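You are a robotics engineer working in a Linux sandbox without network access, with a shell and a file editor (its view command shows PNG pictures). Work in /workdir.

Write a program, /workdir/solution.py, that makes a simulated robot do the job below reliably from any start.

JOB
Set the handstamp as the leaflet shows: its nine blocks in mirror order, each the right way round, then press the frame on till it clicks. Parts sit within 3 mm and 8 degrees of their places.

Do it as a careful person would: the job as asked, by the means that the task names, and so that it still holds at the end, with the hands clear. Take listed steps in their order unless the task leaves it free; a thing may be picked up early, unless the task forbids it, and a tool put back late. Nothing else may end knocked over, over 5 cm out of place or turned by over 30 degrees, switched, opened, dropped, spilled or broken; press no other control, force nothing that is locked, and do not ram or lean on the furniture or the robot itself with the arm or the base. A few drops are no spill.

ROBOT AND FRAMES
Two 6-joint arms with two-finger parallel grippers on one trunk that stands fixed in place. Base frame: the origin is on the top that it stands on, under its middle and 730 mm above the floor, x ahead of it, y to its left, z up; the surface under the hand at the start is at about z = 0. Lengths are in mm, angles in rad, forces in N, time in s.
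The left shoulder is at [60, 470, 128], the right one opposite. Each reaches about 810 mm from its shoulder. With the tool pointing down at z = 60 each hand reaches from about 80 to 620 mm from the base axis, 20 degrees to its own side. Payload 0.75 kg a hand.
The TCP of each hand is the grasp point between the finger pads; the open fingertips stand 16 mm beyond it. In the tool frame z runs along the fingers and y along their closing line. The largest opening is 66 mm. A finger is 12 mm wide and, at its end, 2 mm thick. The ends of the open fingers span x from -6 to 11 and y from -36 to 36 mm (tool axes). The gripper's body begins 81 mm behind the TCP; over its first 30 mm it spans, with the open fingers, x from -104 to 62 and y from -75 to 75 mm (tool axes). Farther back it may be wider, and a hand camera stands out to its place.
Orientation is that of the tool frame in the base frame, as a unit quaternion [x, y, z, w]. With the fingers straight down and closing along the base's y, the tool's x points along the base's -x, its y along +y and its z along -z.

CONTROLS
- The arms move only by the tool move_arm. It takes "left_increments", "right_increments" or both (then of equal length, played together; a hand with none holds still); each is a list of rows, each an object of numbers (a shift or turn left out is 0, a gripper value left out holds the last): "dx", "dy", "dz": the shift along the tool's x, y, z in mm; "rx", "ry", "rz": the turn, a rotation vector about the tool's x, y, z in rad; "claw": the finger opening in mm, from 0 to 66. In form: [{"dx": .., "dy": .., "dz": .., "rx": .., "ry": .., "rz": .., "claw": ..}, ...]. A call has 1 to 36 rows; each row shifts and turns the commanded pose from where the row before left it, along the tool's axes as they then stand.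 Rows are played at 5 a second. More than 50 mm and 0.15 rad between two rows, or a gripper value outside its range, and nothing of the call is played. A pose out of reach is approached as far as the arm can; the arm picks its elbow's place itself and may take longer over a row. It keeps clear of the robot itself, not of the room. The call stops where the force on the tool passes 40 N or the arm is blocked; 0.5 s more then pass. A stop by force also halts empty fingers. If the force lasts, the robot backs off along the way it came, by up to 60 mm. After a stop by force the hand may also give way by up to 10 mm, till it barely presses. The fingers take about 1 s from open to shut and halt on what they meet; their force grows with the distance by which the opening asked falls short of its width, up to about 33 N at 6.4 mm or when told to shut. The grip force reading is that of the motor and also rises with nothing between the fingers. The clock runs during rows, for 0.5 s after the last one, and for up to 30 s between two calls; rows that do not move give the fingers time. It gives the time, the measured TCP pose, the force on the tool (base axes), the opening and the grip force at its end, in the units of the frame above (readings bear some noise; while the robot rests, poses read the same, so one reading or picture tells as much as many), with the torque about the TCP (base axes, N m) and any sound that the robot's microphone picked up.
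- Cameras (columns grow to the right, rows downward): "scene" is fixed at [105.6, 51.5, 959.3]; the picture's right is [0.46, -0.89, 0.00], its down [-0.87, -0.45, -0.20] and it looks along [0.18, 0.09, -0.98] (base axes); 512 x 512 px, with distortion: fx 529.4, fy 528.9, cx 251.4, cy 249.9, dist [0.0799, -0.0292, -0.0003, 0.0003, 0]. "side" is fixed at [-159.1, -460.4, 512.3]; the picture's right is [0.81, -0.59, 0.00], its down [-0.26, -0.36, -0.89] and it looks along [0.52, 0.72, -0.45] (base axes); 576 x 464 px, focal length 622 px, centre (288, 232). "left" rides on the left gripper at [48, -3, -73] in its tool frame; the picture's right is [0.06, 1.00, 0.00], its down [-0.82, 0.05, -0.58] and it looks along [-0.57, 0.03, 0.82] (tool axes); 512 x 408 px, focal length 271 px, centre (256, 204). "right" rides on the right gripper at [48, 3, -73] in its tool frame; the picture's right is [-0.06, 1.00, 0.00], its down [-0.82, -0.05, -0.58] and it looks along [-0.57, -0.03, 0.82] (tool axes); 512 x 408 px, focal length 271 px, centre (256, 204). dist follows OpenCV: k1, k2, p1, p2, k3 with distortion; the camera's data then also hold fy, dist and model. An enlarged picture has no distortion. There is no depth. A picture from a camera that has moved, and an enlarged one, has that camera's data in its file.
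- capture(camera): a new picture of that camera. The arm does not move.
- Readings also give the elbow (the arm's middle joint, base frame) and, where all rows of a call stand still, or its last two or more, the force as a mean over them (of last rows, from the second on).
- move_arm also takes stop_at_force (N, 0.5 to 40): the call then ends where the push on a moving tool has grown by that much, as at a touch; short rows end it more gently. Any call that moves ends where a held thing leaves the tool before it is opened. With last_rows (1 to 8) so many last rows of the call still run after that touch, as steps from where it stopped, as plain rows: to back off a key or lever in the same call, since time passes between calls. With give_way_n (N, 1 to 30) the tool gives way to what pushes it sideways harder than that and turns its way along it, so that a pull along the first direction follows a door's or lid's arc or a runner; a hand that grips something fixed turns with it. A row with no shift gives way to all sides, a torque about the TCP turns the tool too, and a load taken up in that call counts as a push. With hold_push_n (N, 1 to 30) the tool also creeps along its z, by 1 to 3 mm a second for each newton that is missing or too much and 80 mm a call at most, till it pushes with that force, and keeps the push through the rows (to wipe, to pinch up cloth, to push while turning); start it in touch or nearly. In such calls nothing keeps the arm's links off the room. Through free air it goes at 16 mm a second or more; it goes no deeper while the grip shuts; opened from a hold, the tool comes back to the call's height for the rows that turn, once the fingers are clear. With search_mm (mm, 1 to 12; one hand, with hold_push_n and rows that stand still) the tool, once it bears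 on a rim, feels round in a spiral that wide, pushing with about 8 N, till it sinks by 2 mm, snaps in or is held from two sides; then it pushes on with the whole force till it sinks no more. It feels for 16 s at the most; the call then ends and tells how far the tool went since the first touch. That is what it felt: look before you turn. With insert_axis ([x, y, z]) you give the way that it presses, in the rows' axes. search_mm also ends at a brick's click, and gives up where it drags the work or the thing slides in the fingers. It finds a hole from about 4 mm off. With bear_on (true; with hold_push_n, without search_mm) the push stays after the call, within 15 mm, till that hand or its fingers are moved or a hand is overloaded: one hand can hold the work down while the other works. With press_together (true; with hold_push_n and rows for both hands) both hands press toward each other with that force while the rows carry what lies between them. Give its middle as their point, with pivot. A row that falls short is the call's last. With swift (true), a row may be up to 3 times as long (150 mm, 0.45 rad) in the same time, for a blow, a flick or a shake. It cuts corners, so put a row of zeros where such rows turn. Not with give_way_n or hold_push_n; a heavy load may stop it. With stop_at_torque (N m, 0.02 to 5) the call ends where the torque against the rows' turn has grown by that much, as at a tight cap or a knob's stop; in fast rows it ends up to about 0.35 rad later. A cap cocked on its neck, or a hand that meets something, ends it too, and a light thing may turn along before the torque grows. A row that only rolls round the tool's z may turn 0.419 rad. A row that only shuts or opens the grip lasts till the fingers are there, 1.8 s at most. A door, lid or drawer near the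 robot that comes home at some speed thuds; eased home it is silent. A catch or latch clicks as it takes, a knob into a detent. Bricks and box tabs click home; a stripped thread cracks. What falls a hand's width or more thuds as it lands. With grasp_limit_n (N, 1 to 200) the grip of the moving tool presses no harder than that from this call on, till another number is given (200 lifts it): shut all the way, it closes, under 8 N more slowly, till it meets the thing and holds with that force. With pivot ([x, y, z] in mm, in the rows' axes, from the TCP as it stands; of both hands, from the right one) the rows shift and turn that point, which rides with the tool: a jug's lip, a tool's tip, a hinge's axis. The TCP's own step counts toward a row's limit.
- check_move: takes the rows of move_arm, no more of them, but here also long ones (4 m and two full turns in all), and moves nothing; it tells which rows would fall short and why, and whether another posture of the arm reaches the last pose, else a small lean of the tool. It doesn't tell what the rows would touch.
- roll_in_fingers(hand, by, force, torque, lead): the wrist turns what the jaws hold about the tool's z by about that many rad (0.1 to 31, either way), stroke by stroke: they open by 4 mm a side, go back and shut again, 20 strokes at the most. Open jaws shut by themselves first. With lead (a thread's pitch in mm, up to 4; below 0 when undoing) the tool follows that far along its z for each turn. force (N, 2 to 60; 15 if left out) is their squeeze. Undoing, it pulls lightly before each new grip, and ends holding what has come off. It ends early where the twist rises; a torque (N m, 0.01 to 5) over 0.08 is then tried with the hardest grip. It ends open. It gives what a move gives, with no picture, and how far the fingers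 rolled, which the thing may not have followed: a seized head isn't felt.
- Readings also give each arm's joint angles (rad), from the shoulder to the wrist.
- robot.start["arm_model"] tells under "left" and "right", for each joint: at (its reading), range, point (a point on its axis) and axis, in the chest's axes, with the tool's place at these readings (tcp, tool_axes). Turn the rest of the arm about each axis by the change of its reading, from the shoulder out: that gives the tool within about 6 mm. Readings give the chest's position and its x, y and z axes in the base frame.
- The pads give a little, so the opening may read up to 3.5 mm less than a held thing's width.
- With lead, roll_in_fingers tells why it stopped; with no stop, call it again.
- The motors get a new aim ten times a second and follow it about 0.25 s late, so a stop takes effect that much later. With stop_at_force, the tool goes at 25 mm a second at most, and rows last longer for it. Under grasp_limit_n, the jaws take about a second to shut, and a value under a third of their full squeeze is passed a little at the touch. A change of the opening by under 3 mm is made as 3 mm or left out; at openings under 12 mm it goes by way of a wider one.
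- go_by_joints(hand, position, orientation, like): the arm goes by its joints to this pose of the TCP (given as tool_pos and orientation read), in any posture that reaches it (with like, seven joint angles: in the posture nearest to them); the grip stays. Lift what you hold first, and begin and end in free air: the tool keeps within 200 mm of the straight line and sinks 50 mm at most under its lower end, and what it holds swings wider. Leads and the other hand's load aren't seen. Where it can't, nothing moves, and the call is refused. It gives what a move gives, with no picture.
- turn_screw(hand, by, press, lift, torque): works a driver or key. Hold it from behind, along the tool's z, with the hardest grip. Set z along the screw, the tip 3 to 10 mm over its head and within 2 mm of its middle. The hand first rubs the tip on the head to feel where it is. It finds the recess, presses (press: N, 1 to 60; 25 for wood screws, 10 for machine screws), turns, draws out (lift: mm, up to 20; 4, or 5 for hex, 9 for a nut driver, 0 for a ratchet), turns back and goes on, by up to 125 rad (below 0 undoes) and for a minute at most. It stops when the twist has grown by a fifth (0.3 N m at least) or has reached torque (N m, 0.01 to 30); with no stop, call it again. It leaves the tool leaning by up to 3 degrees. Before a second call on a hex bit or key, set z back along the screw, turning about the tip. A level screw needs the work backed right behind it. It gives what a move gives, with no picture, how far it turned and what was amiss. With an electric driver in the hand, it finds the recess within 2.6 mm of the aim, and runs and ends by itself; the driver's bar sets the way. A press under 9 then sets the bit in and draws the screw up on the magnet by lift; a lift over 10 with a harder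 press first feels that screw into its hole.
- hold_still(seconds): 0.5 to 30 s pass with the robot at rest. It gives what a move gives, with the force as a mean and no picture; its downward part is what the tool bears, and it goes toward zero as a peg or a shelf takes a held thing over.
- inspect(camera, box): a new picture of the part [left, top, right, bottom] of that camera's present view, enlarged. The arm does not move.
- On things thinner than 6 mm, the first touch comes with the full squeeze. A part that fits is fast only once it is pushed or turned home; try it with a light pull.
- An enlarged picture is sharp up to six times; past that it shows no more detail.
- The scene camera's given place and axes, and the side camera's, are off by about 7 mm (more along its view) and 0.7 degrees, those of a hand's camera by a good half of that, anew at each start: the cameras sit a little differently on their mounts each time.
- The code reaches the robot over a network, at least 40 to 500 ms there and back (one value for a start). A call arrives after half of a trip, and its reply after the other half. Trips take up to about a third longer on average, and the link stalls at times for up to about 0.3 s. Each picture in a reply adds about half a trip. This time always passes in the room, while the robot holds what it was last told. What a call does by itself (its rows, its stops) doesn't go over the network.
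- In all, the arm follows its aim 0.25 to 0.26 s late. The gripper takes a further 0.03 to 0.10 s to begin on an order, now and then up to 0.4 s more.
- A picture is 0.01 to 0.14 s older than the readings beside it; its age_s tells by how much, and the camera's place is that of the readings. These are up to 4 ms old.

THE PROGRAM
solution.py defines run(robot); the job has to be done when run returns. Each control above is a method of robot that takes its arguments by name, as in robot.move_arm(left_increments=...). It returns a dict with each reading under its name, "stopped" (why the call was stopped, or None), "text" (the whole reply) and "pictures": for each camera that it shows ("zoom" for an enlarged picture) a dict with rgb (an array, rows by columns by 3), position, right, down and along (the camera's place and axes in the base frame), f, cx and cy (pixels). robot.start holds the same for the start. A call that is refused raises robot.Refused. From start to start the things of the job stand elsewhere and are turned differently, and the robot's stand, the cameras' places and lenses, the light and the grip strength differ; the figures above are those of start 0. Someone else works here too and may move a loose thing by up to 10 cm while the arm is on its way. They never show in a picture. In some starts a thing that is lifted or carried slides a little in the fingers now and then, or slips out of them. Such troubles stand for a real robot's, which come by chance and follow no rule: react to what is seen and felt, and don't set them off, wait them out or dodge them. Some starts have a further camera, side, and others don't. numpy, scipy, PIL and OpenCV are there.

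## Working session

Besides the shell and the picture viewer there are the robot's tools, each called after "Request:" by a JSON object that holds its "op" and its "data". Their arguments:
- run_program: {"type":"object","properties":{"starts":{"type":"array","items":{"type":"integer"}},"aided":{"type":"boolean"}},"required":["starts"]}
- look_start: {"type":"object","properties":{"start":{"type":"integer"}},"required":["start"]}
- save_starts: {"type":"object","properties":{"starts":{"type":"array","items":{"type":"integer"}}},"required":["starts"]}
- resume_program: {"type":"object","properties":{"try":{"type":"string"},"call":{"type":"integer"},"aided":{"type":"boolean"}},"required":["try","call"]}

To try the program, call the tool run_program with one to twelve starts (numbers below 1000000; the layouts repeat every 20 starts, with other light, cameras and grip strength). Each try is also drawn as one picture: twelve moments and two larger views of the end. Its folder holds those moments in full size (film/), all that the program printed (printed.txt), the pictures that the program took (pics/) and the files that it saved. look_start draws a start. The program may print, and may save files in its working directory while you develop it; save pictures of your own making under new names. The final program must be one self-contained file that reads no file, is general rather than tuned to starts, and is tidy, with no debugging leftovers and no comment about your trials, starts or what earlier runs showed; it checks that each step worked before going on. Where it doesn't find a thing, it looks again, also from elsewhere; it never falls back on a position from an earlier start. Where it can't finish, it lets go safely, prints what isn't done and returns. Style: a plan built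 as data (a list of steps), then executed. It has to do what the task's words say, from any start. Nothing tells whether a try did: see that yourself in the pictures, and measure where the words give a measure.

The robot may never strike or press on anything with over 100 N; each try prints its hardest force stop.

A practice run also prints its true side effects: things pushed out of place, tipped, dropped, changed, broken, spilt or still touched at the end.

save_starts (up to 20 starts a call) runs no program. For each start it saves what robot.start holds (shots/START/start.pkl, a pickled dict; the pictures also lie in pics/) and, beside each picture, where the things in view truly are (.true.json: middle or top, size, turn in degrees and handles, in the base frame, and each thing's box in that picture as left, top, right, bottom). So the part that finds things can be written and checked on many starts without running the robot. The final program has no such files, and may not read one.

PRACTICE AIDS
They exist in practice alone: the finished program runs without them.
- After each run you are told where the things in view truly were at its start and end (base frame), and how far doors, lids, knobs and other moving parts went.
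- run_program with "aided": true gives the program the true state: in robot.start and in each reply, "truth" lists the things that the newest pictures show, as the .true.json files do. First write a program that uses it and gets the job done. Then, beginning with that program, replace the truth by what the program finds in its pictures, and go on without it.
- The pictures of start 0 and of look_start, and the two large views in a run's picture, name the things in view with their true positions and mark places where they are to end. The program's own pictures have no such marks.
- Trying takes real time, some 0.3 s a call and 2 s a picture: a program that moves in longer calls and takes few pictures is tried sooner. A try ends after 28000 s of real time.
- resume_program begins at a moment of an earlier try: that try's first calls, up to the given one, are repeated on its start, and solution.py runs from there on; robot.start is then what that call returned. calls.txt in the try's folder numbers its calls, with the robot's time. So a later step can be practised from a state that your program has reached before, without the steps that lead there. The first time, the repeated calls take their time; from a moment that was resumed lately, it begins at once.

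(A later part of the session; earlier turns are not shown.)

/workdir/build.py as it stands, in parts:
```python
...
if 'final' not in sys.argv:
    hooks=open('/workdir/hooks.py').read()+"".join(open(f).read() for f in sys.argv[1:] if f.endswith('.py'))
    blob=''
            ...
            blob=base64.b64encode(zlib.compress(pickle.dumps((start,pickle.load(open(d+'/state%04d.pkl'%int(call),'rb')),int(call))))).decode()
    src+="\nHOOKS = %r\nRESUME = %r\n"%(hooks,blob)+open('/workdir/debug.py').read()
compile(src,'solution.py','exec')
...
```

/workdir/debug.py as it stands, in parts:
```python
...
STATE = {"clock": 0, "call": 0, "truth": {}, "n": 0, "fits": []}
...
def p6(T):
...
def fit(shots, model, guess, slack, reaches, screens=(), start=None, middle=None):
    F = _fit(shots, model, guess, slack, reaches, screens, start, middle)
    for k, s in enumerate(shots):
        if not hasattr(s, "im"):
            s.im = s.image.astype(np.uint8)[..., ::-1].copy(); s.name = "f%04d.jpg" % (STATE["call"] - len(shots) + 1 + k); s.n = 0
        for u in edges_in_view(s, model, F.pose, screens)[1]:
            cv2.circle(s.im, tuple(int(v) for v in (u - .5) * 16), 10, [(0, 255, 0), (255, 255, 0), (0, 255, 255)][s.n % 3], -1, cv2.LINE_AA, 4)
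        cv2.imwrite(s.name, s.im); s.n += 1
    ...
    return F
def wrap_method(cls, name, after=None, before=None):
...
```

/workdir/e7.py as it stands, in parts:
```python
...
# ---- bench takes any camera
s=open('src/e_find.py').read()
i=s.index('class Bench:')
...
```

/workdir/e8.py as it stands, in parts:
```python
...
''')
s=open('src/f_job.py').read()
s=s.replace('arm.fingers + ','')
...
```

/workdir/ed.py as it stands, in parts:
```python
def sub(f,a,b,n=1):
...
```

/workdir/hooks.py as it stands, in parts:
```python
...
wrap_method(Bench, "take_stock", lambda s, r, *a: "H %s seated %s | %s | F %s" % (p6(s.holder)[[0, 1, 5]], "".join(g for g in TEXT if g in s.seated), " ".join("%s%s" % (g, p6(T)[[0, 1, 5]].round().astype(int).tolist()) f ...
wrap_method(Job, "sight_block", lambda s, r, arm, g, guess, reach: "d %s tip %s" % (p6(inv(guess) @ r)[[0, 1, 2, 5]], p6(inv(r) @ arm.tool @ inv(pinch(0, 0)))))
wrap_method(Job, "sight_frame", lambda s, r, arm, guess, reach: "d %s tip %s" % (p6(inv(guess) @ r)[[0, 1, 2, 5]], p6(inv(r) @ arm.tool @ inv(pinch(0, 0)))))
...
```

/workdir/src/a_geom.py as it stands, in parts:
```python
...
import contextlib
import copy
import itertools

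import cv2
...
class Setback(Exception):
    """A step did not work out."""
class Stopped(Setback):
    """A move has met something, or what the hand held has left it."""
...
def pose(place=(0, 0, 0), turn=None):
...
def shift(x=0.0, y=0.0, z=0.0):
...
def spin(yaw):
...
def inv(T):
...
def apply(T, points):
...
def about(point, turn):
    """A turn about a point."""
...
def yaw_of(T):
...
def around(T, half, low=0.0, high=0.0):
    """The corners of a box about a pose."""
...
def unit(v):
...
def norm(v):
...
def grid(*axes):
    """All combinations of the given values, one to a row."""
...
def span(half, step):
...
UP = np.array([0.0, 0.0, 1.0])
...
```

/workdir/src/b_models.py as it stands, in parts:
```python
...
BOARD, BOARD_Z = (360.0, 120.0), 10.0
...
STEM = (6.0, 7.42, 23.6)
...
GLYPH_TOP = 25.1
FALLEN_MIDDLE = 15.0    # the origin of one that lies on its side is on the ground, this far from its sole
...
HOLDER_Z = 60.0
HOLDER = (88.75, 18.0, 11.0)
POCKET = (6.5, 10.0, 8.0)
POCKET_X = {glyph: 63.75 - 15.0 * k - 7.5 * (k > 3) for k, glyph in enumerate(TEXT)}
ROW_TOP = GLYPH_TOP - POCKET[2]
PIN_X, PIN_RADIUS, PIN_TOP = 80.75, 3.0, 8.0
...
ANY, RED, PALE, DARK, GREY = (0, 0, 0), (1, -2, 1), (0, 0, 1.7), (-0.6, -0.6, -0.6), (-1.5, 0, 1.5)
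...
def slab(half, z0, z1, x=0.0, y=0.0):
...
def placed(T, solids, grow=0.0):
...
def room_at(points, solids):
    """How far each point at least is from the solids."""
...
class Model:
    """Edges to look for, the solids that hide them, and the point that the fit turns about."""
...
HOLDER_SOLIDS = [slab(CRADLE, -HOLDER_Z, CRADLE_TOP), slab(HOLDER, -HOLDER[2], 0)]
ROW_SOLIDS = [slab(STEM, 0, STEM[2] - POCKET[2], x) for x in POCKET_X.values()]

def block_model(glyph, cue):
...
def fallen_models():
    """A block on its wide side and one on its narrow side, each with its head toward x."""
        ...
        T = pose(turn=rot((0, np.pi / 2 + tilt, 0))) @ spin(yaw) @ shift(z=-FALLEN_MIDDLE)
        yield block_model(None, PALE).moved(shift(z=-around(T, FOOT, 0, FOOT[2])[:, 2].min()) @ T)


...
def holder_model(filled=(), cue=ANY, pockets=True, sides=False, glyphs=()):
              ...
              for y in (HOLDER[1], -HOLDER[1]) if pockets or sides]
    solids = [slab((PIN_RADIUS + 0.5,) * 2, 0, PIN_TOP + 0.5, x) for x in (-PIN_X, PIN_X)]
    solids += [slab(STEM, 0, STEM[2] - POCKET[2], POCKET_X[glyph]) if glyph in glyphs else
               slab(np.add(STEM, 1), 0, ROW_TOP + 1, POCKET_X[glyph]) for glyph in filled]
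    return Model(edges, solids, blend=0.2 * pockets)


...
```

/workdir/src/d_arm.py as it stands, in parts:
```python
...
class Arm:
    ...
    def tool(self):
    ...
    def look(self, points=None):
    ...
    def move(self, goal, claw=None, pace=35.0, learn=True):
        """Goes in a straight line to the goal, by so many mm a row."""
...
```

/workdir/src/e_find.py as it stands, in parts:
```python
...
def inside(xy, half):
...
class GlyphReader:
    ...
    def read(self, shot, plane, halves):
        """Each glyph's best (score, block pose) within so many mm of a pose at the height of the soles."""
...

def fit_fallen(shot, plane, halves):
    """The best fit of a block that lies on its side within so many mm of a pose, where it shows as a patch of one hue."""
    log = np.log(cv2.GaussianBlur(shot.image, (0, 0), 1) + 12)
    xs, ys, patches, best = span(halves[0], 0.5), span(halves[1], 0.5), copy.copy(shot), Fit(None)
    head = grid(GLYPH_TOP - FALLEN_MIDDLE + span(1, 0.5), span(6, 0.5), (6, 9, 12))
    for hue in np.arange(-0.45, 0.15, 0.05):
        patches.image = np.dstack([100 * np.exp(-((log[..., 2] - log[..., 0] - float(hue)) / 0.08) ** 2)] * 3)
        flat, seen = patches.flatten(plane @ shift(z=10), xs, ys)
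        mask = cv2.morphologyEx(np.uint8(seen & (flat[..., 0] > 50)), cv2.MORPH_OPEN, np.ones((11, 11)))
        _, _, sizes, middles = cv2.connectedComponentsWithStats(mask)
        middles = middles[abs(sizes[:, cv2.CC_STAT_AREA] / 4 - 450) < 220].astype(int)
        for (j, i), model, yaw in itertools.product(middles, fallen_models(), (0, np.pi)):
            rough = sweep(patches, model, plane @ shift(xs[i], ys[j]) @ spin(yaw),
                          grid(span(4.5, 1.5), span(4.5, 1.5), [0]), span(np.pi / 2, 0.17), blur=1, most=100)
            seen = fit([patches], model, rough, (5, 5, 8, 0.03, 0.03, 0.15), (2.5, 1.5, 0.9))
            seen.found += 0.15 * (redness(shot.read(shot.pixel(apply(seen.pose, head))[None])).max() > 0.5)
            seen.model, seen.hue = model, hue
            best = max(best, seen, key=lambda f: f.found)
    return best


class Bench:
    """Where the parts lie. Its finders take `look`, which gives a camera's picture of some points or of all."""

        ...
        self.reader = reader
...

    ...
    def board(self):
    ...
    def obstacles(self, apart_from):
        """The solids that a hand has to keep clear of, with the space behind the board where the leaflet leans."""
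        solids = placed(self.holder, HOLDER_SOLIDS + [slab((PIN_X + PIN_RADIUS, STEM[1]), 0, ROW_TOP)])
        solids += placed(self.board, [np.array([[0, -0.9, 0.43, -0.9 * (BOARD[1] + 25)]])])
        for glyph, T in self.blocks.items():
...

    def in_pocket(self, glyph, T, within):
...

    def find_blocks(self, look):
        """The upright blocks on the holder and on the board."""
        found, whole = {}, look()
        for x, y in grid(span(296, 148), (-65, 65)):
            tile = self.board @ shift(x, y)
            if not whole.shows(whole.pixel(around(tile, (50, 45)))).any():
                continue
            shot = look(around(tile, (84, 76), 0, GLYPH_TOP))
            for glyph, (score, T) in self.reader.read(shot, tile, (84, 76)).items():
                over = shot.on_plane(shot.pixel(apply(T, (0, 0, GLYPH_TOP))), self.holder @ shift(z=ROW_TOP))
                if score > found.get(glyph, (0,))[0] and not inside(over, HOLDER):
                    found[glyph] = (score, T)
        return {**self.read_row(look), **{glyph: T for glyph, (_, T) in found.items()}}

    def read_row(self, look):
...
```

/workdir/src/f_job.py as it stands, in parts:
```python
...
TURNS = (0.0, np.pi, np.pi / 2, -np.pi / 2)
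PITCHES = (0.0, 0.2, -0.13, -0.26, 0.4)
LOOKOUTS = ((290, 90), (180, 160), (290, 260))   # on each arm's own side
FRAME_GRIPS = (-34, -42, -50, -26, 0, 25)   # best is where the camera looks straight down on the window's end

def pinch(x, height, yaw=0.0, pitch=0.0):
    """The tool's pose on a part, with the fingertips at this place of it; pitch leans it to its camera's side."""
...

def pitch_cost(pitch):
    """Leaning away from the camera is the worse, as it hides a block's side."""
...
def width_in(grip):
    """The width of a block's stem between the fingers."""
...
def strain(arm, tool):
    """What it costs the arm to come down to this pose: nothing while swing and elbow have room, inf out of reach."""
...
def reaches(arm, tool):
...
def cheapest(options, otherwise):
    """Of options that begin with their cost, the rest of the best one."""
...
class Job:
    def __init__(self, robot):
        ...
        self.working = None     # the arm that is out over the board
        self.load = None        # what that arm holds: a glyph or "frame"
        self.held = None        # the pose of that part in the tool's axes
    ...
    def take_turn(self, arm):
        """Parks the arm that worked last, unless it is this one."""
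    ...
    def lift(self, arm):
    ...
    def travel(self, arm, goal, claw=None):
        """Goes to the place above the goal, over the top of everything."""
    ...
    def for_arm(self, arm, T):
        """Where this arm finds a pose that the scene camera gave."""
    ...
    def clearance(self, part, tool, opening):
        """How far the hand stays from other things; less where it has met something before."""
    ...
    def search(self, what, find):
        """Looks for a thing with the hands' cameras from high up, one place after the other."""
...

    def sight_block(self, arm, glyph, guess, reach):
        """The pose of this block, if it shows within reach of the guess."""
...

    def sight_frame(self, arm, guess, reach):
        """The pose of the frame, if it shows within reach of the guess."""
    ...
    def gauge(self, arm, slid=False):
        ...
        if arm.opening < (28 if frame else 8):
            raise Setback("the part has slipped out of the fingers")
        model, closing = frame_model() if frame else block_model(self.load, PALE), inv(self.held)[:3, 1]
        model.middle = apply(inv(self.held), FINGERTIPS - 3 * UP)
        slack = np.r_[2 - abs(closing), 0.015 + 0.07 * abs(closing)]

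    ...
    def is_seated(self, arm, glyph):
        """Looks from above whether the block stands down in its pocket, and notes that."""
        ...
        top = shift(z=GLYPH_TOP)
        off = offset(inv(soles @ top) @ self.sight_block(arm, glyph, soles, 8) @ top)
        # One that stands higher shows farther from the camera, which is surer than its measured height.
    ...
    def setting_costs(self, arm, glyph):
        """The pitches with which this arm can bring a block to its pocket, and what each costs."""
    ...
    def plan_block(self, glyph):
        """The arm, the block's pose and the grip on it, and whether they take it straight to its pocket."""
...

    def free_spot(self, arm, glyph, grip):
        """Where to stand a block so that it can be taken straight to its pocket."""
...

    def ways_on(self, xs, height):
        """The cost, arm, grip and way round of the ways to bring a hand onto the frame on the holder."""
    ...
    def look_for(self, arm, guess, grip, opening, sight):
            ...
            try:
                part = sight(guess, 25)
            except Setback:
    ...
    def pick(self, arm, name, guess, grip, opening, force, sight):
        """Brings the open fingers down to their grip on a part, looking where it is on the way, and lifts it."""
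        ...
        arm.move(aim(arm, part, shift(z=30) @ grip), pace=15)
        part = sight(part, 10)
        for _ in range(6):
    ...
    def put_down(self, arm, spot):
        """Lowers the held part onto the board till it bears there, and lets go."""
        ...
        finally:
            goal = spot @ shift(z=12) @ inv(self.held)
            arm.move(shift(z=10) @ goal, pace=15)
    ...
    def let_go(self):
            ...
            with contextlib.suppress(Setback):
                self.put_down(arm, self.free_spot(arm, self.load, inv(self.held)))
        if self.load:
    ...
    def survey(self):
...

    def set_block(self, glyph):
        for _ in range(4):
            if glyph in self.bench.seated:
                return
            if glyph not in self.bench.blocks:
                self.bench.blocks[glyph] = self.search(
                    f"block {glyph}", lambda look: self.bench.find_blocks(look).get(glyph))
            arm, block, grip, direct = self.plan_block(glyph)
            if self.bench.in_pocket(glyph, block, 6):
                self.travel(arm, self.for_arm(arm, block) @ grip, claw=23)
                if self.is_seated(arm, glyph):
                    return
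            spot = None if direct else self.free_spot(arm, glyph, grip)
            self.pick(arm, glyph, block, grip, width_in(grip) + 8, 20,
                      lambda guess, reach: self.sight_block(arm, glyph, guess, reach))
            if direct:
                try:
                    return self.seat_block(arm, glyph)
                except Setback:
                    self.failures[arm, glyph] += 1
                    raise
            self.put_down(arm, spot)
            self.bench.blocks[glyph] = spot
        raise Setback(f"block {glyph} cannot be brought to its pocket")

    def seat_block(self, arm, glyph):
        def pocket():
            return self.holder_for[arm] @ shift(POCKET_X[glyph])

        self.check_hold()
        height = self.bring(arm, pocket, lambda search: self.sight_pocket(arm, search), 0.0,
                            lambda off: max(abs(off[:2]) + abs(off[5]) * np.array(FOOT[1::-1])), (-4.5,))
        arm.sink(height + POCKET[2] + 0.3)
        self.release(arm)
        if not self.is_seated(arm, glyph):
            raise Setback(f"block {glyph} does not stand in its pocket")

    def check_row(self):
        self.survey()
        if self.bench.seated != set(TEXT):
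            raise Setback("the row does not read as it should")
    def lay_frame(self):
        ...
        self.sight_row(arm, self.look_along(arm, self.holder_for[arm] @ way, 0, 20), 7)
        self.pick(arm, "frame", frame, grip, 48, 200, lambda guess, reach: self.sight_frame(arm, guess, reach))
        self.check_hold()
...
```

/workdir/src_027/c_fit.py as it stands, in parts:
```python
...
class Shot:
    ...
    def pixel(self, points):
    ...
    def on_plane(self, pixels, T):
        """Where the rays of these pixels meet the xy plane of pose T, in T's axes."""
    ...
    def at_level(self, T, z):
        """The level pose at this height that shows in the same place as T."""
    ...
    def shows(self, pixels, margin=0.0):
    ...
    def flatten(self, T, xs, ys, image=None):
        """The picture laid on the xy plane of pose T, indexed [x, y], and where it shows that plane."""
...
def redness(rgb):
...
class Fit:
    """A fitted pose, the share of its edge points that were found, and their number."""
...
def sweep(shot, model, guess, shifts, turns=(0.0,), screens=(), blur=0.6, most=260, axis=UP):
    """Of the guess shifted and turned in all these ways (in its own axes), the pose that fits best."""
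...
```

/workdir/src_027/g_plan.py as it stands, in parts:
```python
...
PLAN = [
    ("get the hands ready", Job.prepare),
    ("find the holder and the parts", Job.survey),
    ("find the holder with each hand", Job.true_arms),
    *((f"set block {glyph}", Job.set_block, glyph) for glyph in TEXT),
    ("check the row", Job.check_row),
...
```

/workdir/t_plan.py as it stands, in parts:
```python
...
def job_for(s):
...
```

View /workdir/v/a.png

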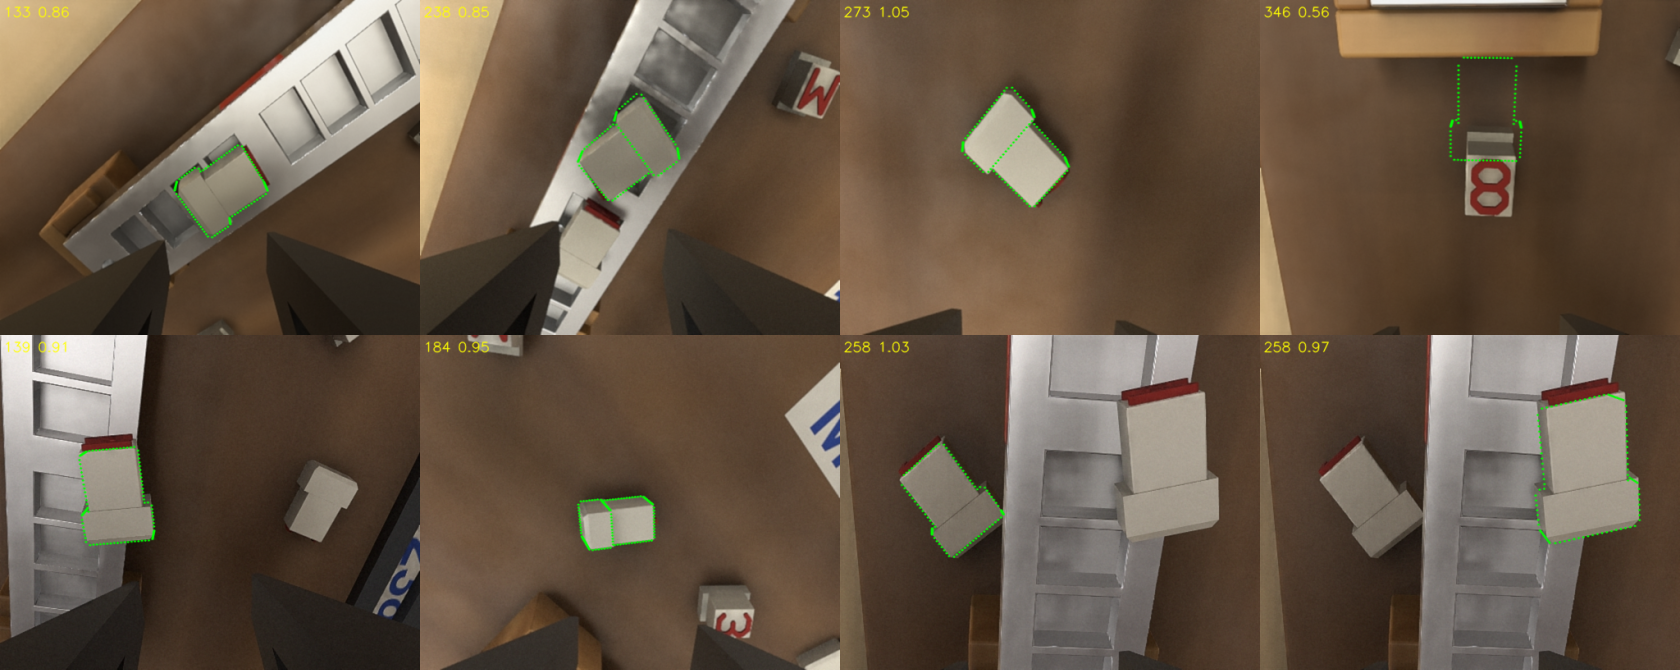

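View /workdir/v/b.png

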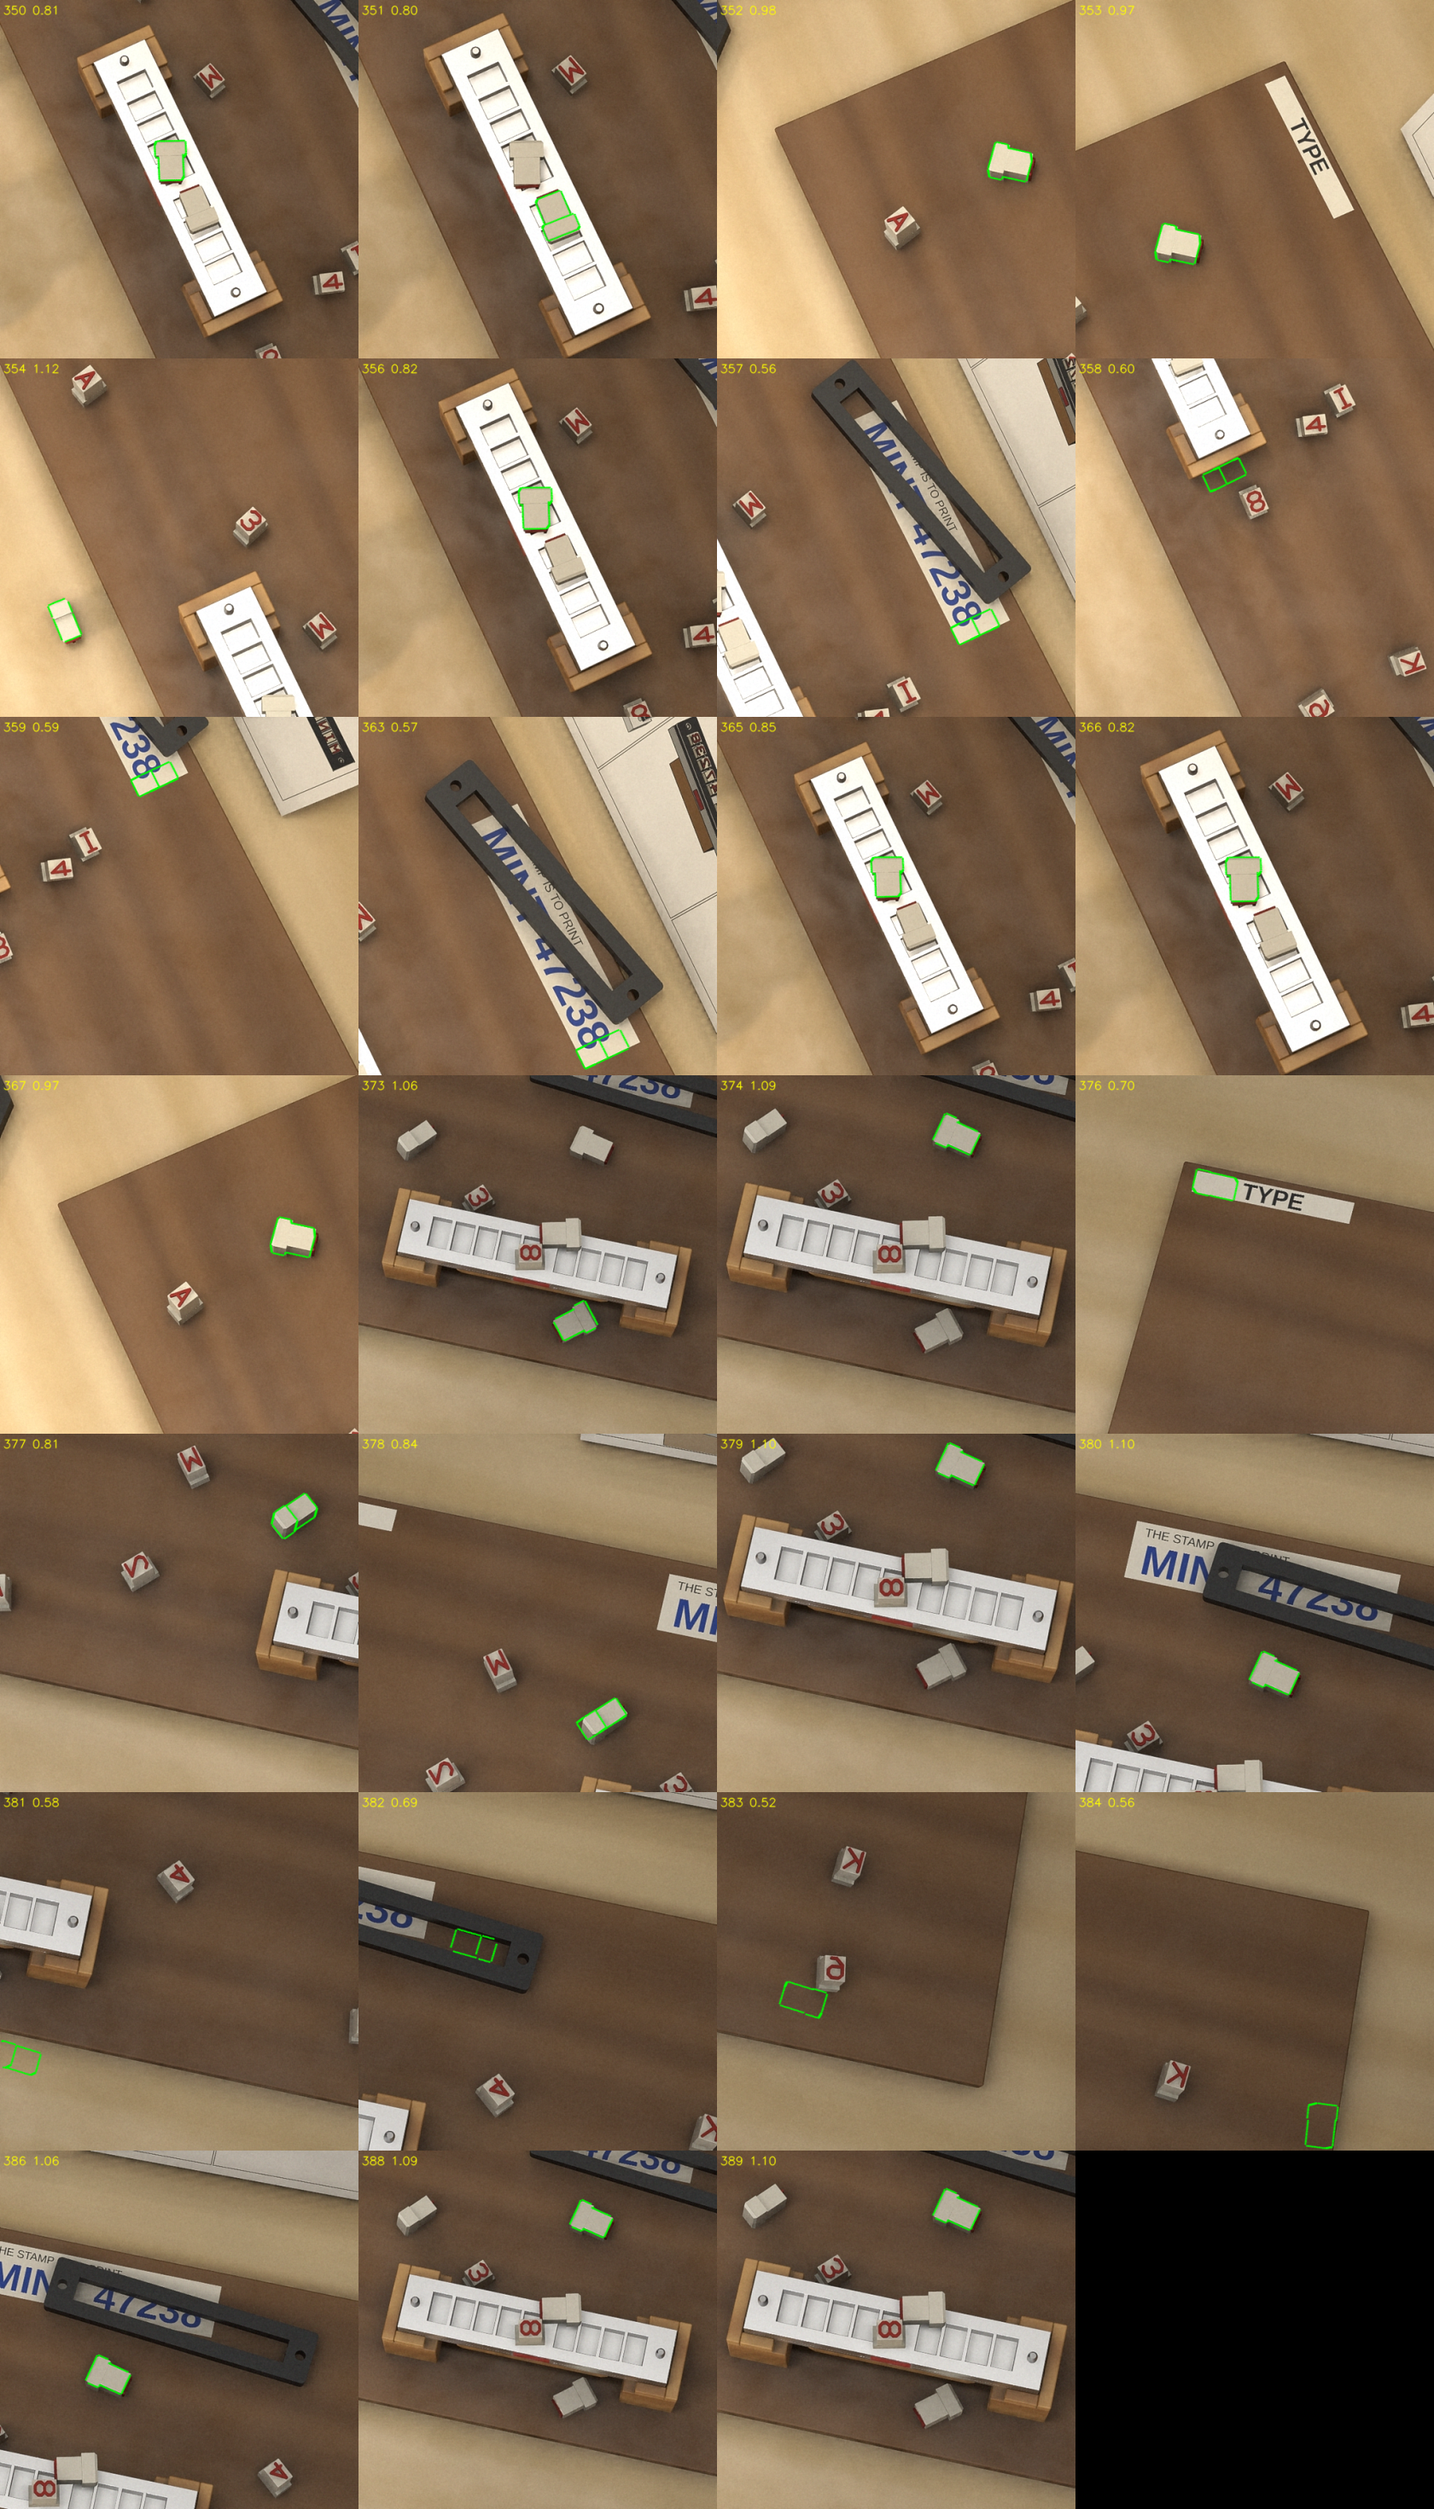

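```bash
cd /workdir; cat t_plan.py; cat > e9.py <<'EOF'
from ed import sub
import re
sub('b','''block_model(None, PALE).moved''','''block_model(None, ANY).moved''')
s=open('src/e_find.py').read()
a=s.index('def fit_fallen');b=s.index('class Bench:')
s=s[:a]+'''def fit_fallen(shot, plane, halves):
    """The best fit of a block that lies on its side near a pose. Such a block shows as a patch of one hue."""
    log = np.log(cv2.GaussianBlur(shot.image, (0, 0), 1) + 12)
    xs, ys, patches, best = span(halves[0], 0.5), span(halves[1], 0.5), copy.copy(shot), Fit(None)
    head = grid(GLYPH_TOP - FALLEN_MIDDLE + span(1, 0.5), span(6, 0.5), (6, 9, 12))
    for hue in np.arange(-0.45, 0.15, 0.05).tolist():
        patches.image = np.dstack([100 * np.exp(-((log[..., 2] - log[..., 0] - hue) / 0.08) ** 2)] * 3)
        flat, shown = patches.flatten(plane @ shift(z=10), xs, ys)
        mask = cv2.morphologyEx(np.uint8(shown & (flat[..., 0] > 50)), cv2.MORPH_OPEN, np.ones((11, 11)))
        _, _, sizes, middles = cv2.connectedComponentsWithStats(mask)
        middles = middles[abs(sizes[:, cv2.CC_STAT_AREA] / 4 - 450) < 220].astype(int)
        for (j, i), model, yaw in itertools.product(middles, fallen_models(), (0, np.pi)):
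            rough = sweep(patches, model, plane @ shift(xs[i], ys[j]) @ spin(yaw),
                          grid(span(4.5, 1.5), span(4.5, 1.5), [0]), span(np.pi / 2, 0.17), blur=1, most=100)
            seen = fit([patches], model, rough, (5, 5, 8, 0.02, 0.02, 0.15), (2.5, 1.5, 0.9))
            seen.found += 0.15 * (redness(shot.read(shot.pixel(apply(seen.pose, head))[None])).max() > 0.5)
            if seen.found > max(best.found, 0.75):
                best = Fit(fit([shot], model, seen.pose, (2, 2, 4, 0.02, 0.02, 0.05), (0.8, 0.5)).pose, seen.found)
    return best


'''+s[b:]
open('src/e_find.py','w').write(s)
sub('e','''        solids = placed(self.holder, HOLDER_SOLIDS + [slab((PIN_X + PIN_RADIUS, STEM[1]), 0, ROW_TOP)])
''','''        row = [slab(STEM, 0, ROW_TOP, POCKET_X[glyph]) for glyph in self.seated]
        solids = placed(self.holder, HOLDER_SOLIDS + PIN_SOLIDS + row)
''')
sub('b','''    solids = [slab((PIN_RADIUS + 0.5,) * 2, 0, PIN_TOP + 0.5, x) for x in (-PIN_X, PIN_X)]
    solids += [slab(STEM, 0, STEM[2] - POCKET[2], POCKET_X[glyph]) if glyph in glyphs else
               slab(np.add(STEM, 1), 0, ROW_TOP + 1, POCKET_X[glyph]) for glyph in filled]
    return Model(edges, solids, blend=0.2 * pockets)''','''    row = [slab(STEM, 0, STEM[2] - POCKET[2], POCKET_X[glyph]) if glyph in glyphs else
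           slab(np.add(STEM, 1), 0, ROW_TOP + 1, POCKET_X[glyph]) for glyph in filled]
    return Model(edges, PIN_SOLIDS + row, blend=0.2 * pockets)''')
sub('b','''ROW_SOLIDS = [''','''PIN_SOLIDS = [slab((PIN_RADIUS + 0.5,) * 2, 0, PIN_TOP + 0.5, x) for x in (-PIN_X, PIN_X)]
ROW_SOLIDS = [''')
sub('e','''    def find_blocks(self, look):
        """The upright blocks on the holder and on the board."""
        found, whole = {}, look()
        for x, y in grid(span(296, 148), (-65, 65)):
            tile = self.board @ shift(x, y)
            if not whole.shows(whole.pixel(around(tile, (50, 45)))).any():
                continue
            shot = look(around(tile, (84, 76), 0, GLYPH_TOP))
            for glyph, (score, T) in self.reader.read(shot, tile, (84, 76)).items():
                over = shot.on_plane(shot.pixel(apply(T, (0, 0, GLYPH_TOP))), self.holder @ shift(z=ROW_TOP))
                if score > found.get(glyph, (0,))[0] and not inside(over, HOLDER):
                    found[glyph] = (score, T)
        return {**self.read_row(look), **{glyph: T for glyph, (_, T) in found.items()}}
''','''    def tiles(self, look, half):
        """The poses of pieces of the board, each with an enlarged picture."""
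        whole = look()
        for x, y in grid(span(296, 148), (-65, 65)):
            tile = self.board @ shift(x, y)
            if whole.shows(whole.pixel(around(tile, (50, 45)))).any():
                yield tile, look(around(tile, half, 0, GLYPH_TOP))

    def over_holder(self, shot, point, height):
        """Whether a point shows where the holder's top would, if that were so much higher."""
        return inside(shot.on_plane(shot.pixel(point), self.holder @ shift(z=height)), HOLDER)

    def find_blocks(self, look):
        """The upright blocks on the holder and on the board."""
        found, half = {}, (84, 76)
        for tile, shot in self.tiles(look, half):
            for glyph, (score, T) in self.reader.read(shot, tile, half).items():
                in_row = self.over_holder(shot, apply(T, (0, 0, GLYPH_TOP)), ROW_TOP)
                if score > found.get(glyph, (0,))[0] and not in_row:
                    found[glyph] = (score, T)
        return {**self.read_row(look), **{glyph: T for glyph, (_, T) in found.items()}}

    def find_fallen(self, look):
        """A block that lies on its side, on the holder or on the board."""
        half = (100, 100)
        views = [(self.holder, look(around(self.holder, half))), *self.tiles(look, half)]
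        seen, shot = max(((fit_fallen(shot, plane, half), shot) for plane, shot in views), key=lambda v: v[0].found)
        if not seen.found:
            return None
        return shot.at_level(seen.pose, HOLDER_Z if self.over_holder(shot, seen.pose[:3, 3], 0) else BOARD_Z)
''')
sub('a','import copy\n','import copy\nimport functools\n')
sub('f','''FRAME_GRIPS = (''','''FALLEN = "a fallen block"
FRAME_GRIPS = (''')
sub('f','''def pitch_cost(pitch):''','''RIGHTING = (pinch(0, 2.5, 0, -0.55), pinch(0, 13, 0, 0.75))  # the hand as it takes a fallen block, and stands it up


def pitch_cost(pitch):''')
sub('f','def sight_block(self, arm, glyph, guess, reach):','def sight_block(self, glyph, arm, guess, reach):')
sub('f','self.sight_block(arm, glyph, soles, 8)','self.sight_block(glyph, arm, soles, 8)')
sub('f','''    def sight_frame(self''','''    def sight_fallen(self, arm, guess, reach):
        """The pose of a fallen block, if it shows within reach of the guess."""
        half = (reach + 22,) * 2
        seen = fit_fallen(arm.look(around(guess, half, 0, 15)), guess, half)
        if not seen.found:
            raise Setback("the fallen block is not where it was")
        return seen.pose

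    def sight_frame(self''')
sub('f','''            raise Setback("the part has slipped out of the fingers")
''','''            raise Setback("the part has slipped out of the fingers")
        if self.load == FALLEN:
            return
''')
s=open('src/f_job.py').read()
a=s.index('    def free_spot');b=s.index('    def ways_on')
s=s[:a]+'''    def plan_fallen(self, block):
        """The arm and the grip with which to lift a fallen block as it lies."""
        options = []
        for arm, yaw, pitch in itertools.product(self.arms, TURNS[:2], PITCHES):
            grip = pinch(0, 3.5, yaw, pitch)
            cost = strain(arm, self.for_arm(arm, block) @ grip) + abs(300 * pitch)
            options.append((cost + 400 * max(3 - self.clearance(FALLEN, block @ grip, 25), 0), arm, grip))
        return cheapest(options, "the fallen block is out of reach")

    def suits(self, part, T, takers):
        """Whether each of these arms can take its grip at that pose, with ease and with room to spare."""
        return all(self.clearance(part, T @ grip, 26) > 8 and strain(arm, self.for_arm(arm, T) @ grip) == 0
                   for arm, grip in takers)

    def free_spot(self, part, takers):
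        """A pose on the board that suits these arms and grips."""
        spots = apply(self.bench.board, grid(span(300, 10), np.arange(-100, 71, 10), [0]))
        room = room_at(spots + 5 * UP, self.bench.obstacles(part))
        far = np.max([np.linalg.norm(spots - arm.chain.shoulder, axis=1) for arm, _ in takers], 0)
        order = np.argsort(0.05 * abs(far - 400) + (far - 540).clip(0) - room.clip(max=45))
        for spot, yaw in itertools.product(spots[order[:200]], TURNS):
            T = pose(spot) @ spin(yaw_of(self.bench.holder) + yaw)
            if self.suits(part, T, takers):
                return T
        raise Setback("there is no room to put a block down")

    def relay_spot(self, arm, glyph, grip):
        """Where to stand a block so that it can be taken straight to its pocket."""
        setters = [(cost, other, pinch(0, 12, 0, pitch)) for other in self.arms
                   for pitch, cost in self.setting_costs(other, glyph).items()]
        return self.free_spot(glyph, [(arm, grip), cheapest(setters, f"the pocket of {glyph} is out of reach")])

'''+s[b:]
a=s.index('    def set_block');b=s.index('    def seat_block')
s=s[:a]+'''    def set_block(self, glyph):
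        for _ in range(6):
            if glyph in self.bench.seated:
                return
            if glyph not in self.bench.blocks:
                self.recover(glyph)
                continue
            arm, block, grip, direct = self.plan_block(glyph)
            if self.bench.in_pocket(glyph, block, 6):
                self.travel(arm, self.for_arm(arm, block) @ grip, claw=23)
                if self.is_seated(arm, glyph):
                    return
            spot = None if direct else self.relay_spot(arm, glyph, grip)
            self.pick(arm, glyph, block, grip, width_in(grip) + 8, 20, functools.partial(self.sight_block, glyph))
            if direct:
                try:
                    return self.seat_block(arm, glyph)
                except Setback:
                    self.failures[arm, glyph] += 1
                    raise
            self.put_down(arm, spot)
            self.bench.blocks[glyph] = spot
        raise Setback(f"block {glyph} cannot be brought to its pocket")

    def recover(self, glyph):
        """Looks for a block that does not show upright from above, and stands it up if it has fallen."""
        self.take_turn(None)
        fallen = self.bench.find_fallen(self.scene.take)
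        if fallen is None:
            with contextlib.suppress(Setback):
                self.bench.blocks[glyph] = self.search(glyph, lambda look: self.bench.find_blocks(look).get(glyph))
                return
            fallen = self.search(f"block {glyph}", self.bench.find_fallen)
        self.stand_up(fallen)
        self.survey()

    def stand_up(self, block):
        """Takes a fallen block with the hand leaning toward its head, and puts it down leaning the other way."""
        takers = {arm: [(arm, grip) for grip in RIGHTING] for arm in self.arms}
        arm = next((arm for arm in self.arms if self.suits(FALLEN, block, takers[arm])), None)
        if arm is None:
            arm, grip = self.plan_fallen(block)
            spot = self.free_spot(FALLEN, [(arm, grip), *takers[arm]])
            self.pick(arm, FALLEN, block, grip, 25, 20, self.sight_fallen)
            self.put_down(arm, spot)
            block = spot
        self.pick(arm, FALLEN, block, RIGHTING[0], 25, 20, self.sight_fallen)
        self.put_down(arm, block @ RIGHTING[1] @ self.held)

'''+s[b:]
s=s.replace('part = sight(guess, 25)','part = sight(arm, guess, 25)').replace('part = sight(part, ','part = sight(arm, part, ')
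s=s.replace('48, 200, lambda guess, reach: self.sight_frame(arm, guess, reach))','48, 200, self.sight_frame)')
s=s.replace('self.put_down(arm, self.free_spot(arm, self.load, inv(self.held)))','self.put_down(arm, self.relay_spot(arm, self.load, inv(self.held)))')
s=s.replace('goal = spot @ shift(z=12) @ inv(self.held)','goal = shift(z=12) @ spot @ inv(self.held)')
s=s.replace('holds: a glyph or "frame"','holds: a glyph, "frame" or FALLEN')
open('src/f_job.py','w').write(s)
sub('hooks.py','lambda s, r, arm, g, guess, reach','lambda s, r, g, arm, guess, reach')
open('hooks.py','a').write('''wrap_method(Job, "sight_fallen", lambda s, r, arm, guess, reach: (STATE.update(fits=STATE["fits"][-1:]), "d %s tip %s" % (p6(inv(guess) @ r), p6(inv(r) @ arm.tool @ inv(pinch(0, 0)))))[1])
wrap_method(Bench, "find_fallen", lambda s, r, *a: (STATE.update(fits=[]), None if r is None else p6(r))[1], True)
wrap_method(Job, "plan_fallen", lambda s, r, *a: "%s %s" % (r[0].side, p6(r[1] @ inv(pinch(0, 0)))))
wrap_method(Job, "stand_up", None, True)
''')
sub('debug.py','''    for k, s in enumerate(shots):
''','''    if sys._getframe(1).f_code.co_name == "fit_fallen" and len(reaches) == 3: return F
    for k, s in enumerate(shots):
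''')
EOF
python3 e9.py; python3 build.py
```

```text
from dev import *
import time
def truth(s):
    T=json.load(open(glob.glob(f'shots/{s}/**/*scene*.true.json',recursive=True)[0]))
    T=T if isinstance(T,list) else T.get('things',T)
    return {t['name']:t for t in T} if isinstance(T,list) else T
def job_for(s):
    start=pickle.load(open(f'shots/{s}/start.pkl','rb'));job=Job(Fake(start));T=truth(s)
    P=lambda t,z:shift(*t['centre'][:2],z)@spin(np.radians(t['yaw']))
    b=job.bench;b.holder=P(T['type holder'],60);b.frame=P(T['retaining frame'],10) if 'retaining frame' in T else None
    b.blocks={NAMES[k]:P(t,10) for k,t in T.items() if k in NAMES}
    job.holder_for={a:b.holder for a in job.arms};return job
def desc(grip):
    p=np.degrees(np.arctan2(-inv(grip)[0,2],-inv(grip)[2,2]))
    return ('^' if apply(grip,FINGERTIPS)[2]>15 else '')+('x' if abs(grip[1,1])<.5 else '')+('%+.0f'%p if abs(p)>1 else '')
if __name__=='__main__':
  for s in map(int,sys.argv[1:]) if sys.argv[1:] else range(20):
    job=job_for(s);out=[];t0=time.time()
    for g in TEXT:
        if g not in job.bench.blocks: out.append(g+'?');continue
        txt=g
        for k in range(4):
            arm,blk,grip,direct=job.plan_block(g);c=job.clearance(g,blk@grip,width_in(grip)+8)
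            txt+=arm.side[0]+desc(grip)+('(%.1f)'%c if c<3 else '')
            if direct: break
            job.bench.blocks[g]=job.free_spot(arm,g,grip)
        del job.bench.blocks[g];out.append(txt)
    arm,grip,frame,way=job.plan_frame()
    print(s,*out,'| F',arm.side[0],desc(grip),round(apply(grip,FINGERTIPS)[0]),round(p6(frame)[5]),round(p6(job.bench.holder@way)[5]),'%.0f'%job.clearance('frame',frame@grip,48),'t%.0f'%(time.time()-t0),flush=True)
```

```bash
cd /workdir; sed -i 's/job.free_spot(arm,g,grip)/job.relay_spot(arm,g,grip)/; s/del job.bench.blocks\[g\];out/del job.bench.blocks[g];job.bench.seated.add(g);out/' t_plan.py; cat > t_right.py <<'EOF'
from t_plan import *
for s in range(0,20):
    job=job_for(s);out=[]
    job.bench.blocks.pop('M')
    for arm in job.arms:
        t=time.time()
        try: T=job.free_spot(FALLEN,[(arm,pinch(0,3.5))]+[(arm,g) for g in RIGHTING]);out.append(p6(T)[[0,1,5]].round())
        except Setback as e: out.append('none')
        out.append('%.1f'%(time.time()-t))
    print(s,*out,flush=True)
job=job_for(0);arm=job.arms[0]
for y in (100,200,300):
  for x in (200,280,360):
    print(x,y,[''.join('o' if c==0 else '+' if c<np.inf else '-' for c in [strain(arm,shift(x,y,10)@spin(yaw)@g) for g in RIGHTING]) for yaw in np.arange(8)*np.pi/4])
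EOF
python3 t_right.py; python3 t_plan.py
```

```text
0 [390. 280. -90.] 0.0 [ 380. -210.  -90.] 0.0
1 [370. 240. -90.] 0.0 [ 390. -280.  -90.] 0.0
2 [330. 200. -90.] 0.0 [ 340. -210.  -90.] 0.0
3 [340. 210.  90.] 0.1 [ 350. -230.  -90.] 0.0
4 [280. 160. -90.] 0.0 [ 280. -150.   90.] 0.1
5 [340. 210. -90.] 0.0 [ 340. -210.  -90.] 0.0
6 [380. 240.  90.] 0.0 [ 380. -260.  -90.] 0.0
7 [340. 210. -90.] 0.0 [ 340. -210.  -90.] 0.0
8 [370. 240.  90.] 0.1 [ 390. -280.  -90.] 0.0
9 [340. 210. -90.] 0.1 [ 270. -160. -180.] 0.0
10 [340. 210. -90.] 0.0 [ 340. -190.   90.] 0.1
11 [330. 200. -90.] 0.0 [ 340. -210.  -90.] 0.0
12 [320. 190.  90.] 0.0 [ 340. -210.  -90.] 0.0
13 [370. 190. -90.] 0.1 [ 380. -240.   90.] 0.3
14 [340. 210. -90.] 0.0 [ 350. -250.  -90.] 0.1
15 [ 270.  150. -180.] 0.1 [ 280. -160. -180.] 0.1
16 [380. 260. -90.] 0.0 [ 380. -260.  -90.] 0.0
17 [320. 190.  90.] 0.0 [ 400. -330.  -90.] 0.1
18 [340. 210. -90.] 0.0 [ 340. -210.  -90.] 0.0
19 [300. 170. -90.] 0.0 [ 300. -170.  -90.] 0.1
200 100 ['o-', 'o-', 'oo', '-o', '-o', '-o', 'oo', 'o-']
280 100 ['o-', 'o+', 'o-', 'o-', 'oo', 'oo', 'oo', 'oo']
360 100 ['oo', 'oo', 'o-', 'o-', 'o-', 'oo', '+o', '-o']
200 200 ['o-', 'o-', 'oo', 'oo', '-o', '-o', 'oo', 'o+']
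280 200 ['oo', 'oo', 'oo', 'o-', 'oo', 'oo', 'oo', 'oo']
360 200 ['oo', 'oo', 'oo', '--', 'oo', 'oo', 'oo', 'oo']
200 300 ['o-', 'o-', 'oo', 'o-', '-o', '+o', 'oo', 'oo']
280 300 ['oo', 'oo', 'oo', 'o-', 'oo', 'oo', 'oo', 'oo']
360 300 ['oo', 'oo', 'oo', 'oo', 'oo', 'oo', 'oo', 'oo']
0 Ml Ir^-15 Nr-7 Tl 4r-15 7l 2l 3l 8l+23 | F r +11 -34 66 90 20 t6
1 Mlr Ir Nr+11 Tl+11 4r 7lxr 2l 3l 8r | F r  -34 94 90 30 t7
2 Ml Ir+11 Nr Tl 4r 7l 2l 3l 8r-15 | F r  -34 90 90 30 t6
3 Ml+11 Ir Nr Tl 4r 7l 2l 3l 8r | F r  -34 79 90 30 t5
4 Mlr Ir Nr Tl+23 4r-15 7l 2l+11 3l(2.8) 8r-15 | F l +11 -34 -68 -90 24 t5
5 Ml Ir Nr Tl 4r 7l 2l 3l 8r-15 | F r  -34 89 90 30 t5
6 Ml+23 Ir+11 Nr+23 Tl+11 4r 7l+11 2l 3l 8r | F r  -34 65 90 15 t5
7 Ml+11 Ir Nr Tl 4r 7l 2l 3l 8r | F r  -34 135 90 16 t5
8 Mlr Ir Nr Tl+11 4r 7l+23(2.4) 2l 3l 8r | F r  -34 -30 -90 19 t6
9 Ml+11 Ir Nr Tl 4r 7l 2l 3l 8r | F l  -34 -77 -90 4 t6
10 Ml+23 Irx+11r Nr Tl+11 4r 7l 2l 3l 8r | F r  -34 66 90 14 t6
11 Ml+11 Ir Nr Tl 4r 7lx+11l 2l 3l 8r | F r  -42 78 90 4 t5
12 Ml+23 Ir Nr Tl+11 4r 7l 2l 3l 8r | F r  -34 105 90 19 t5
13 Mlr Ir Nr Tl+23 4r 7r-7 2l+11 3rxr 8r | F r  -34 97 90 23 t6
14 Ml+11 Ir Nr Tl 4r 7l 2ll 3l 8r | F r +11 -34 74 90 15 t5
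15 Ml+11 Irxr Nr Tll 4r 7l 2l 3l 8r | F r  -34 59 90 5 t5
16 Ml+11 Ir+23 Nr Tl 4r 7l 2l 3l 8r-7 | F r  -34 85 90 29 t4
17 Ml+23 Ir Nr Tl+11 4r 7l+11 2l 3l 8r | F l  -42 -91 -90 27 t5
18 Ml+11 Ir Nr+11 Tl 4r 7l 2l 3l 8r | F l  -34 -100 -90 20 t5
19 Ml+23 Ir Nr Tl+23 4r-15 7l+11 2l+11 3l+11 8r-15 | F r +11 -34 90 90 16 t4
```

```bash
cd /workdir; cat > drop.py <<'EOF'
_bring = Job.bring; DROPPED = set()
def bring_drop(job, arm, place, *fitting):
    glyph = job.load
    if glyph in DROPPED or glyph not in "MINT4": return _bring(job, arm, place, *fitting)
    DROPPED.add(glyph)
    rng = np.random.default_rng(ord(glyph) + int(abs(job.bench.holder[1, 3]) * 10))
    job.lift(arm); here = arm.tool; goal = place(); t = 1.0 if glyph in "N" else rng.uniform(0.0, 0.5)
    mid = shift(*((goal - here)[:2, 3] * t)) @ here
    if reaches(arm, mid): arm.move(mid)
    if t < 1:
        for k in range(8):
            tilted = about(arm.tool[:3, 3], 0.6 * unit(np.r_[rng.normal(size=2), 0])) @ shift(z=-40) @ arm.tool
            if reaches(arm, tilted): arm.move(tilted); break
    else: arm.move(shift(z=-20) @ arm.tool, claw=19, pace=8)
    arm.grip(22); arm.grip(0); log("DROP", glyph, round(t, 2))
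    raise Stopped("test drop")
Job.bring = bring_drop
PLAN[8:] = [("end", Job.survey)]
EOF
python3 build.py drop.py
```

```text
(no output)
```

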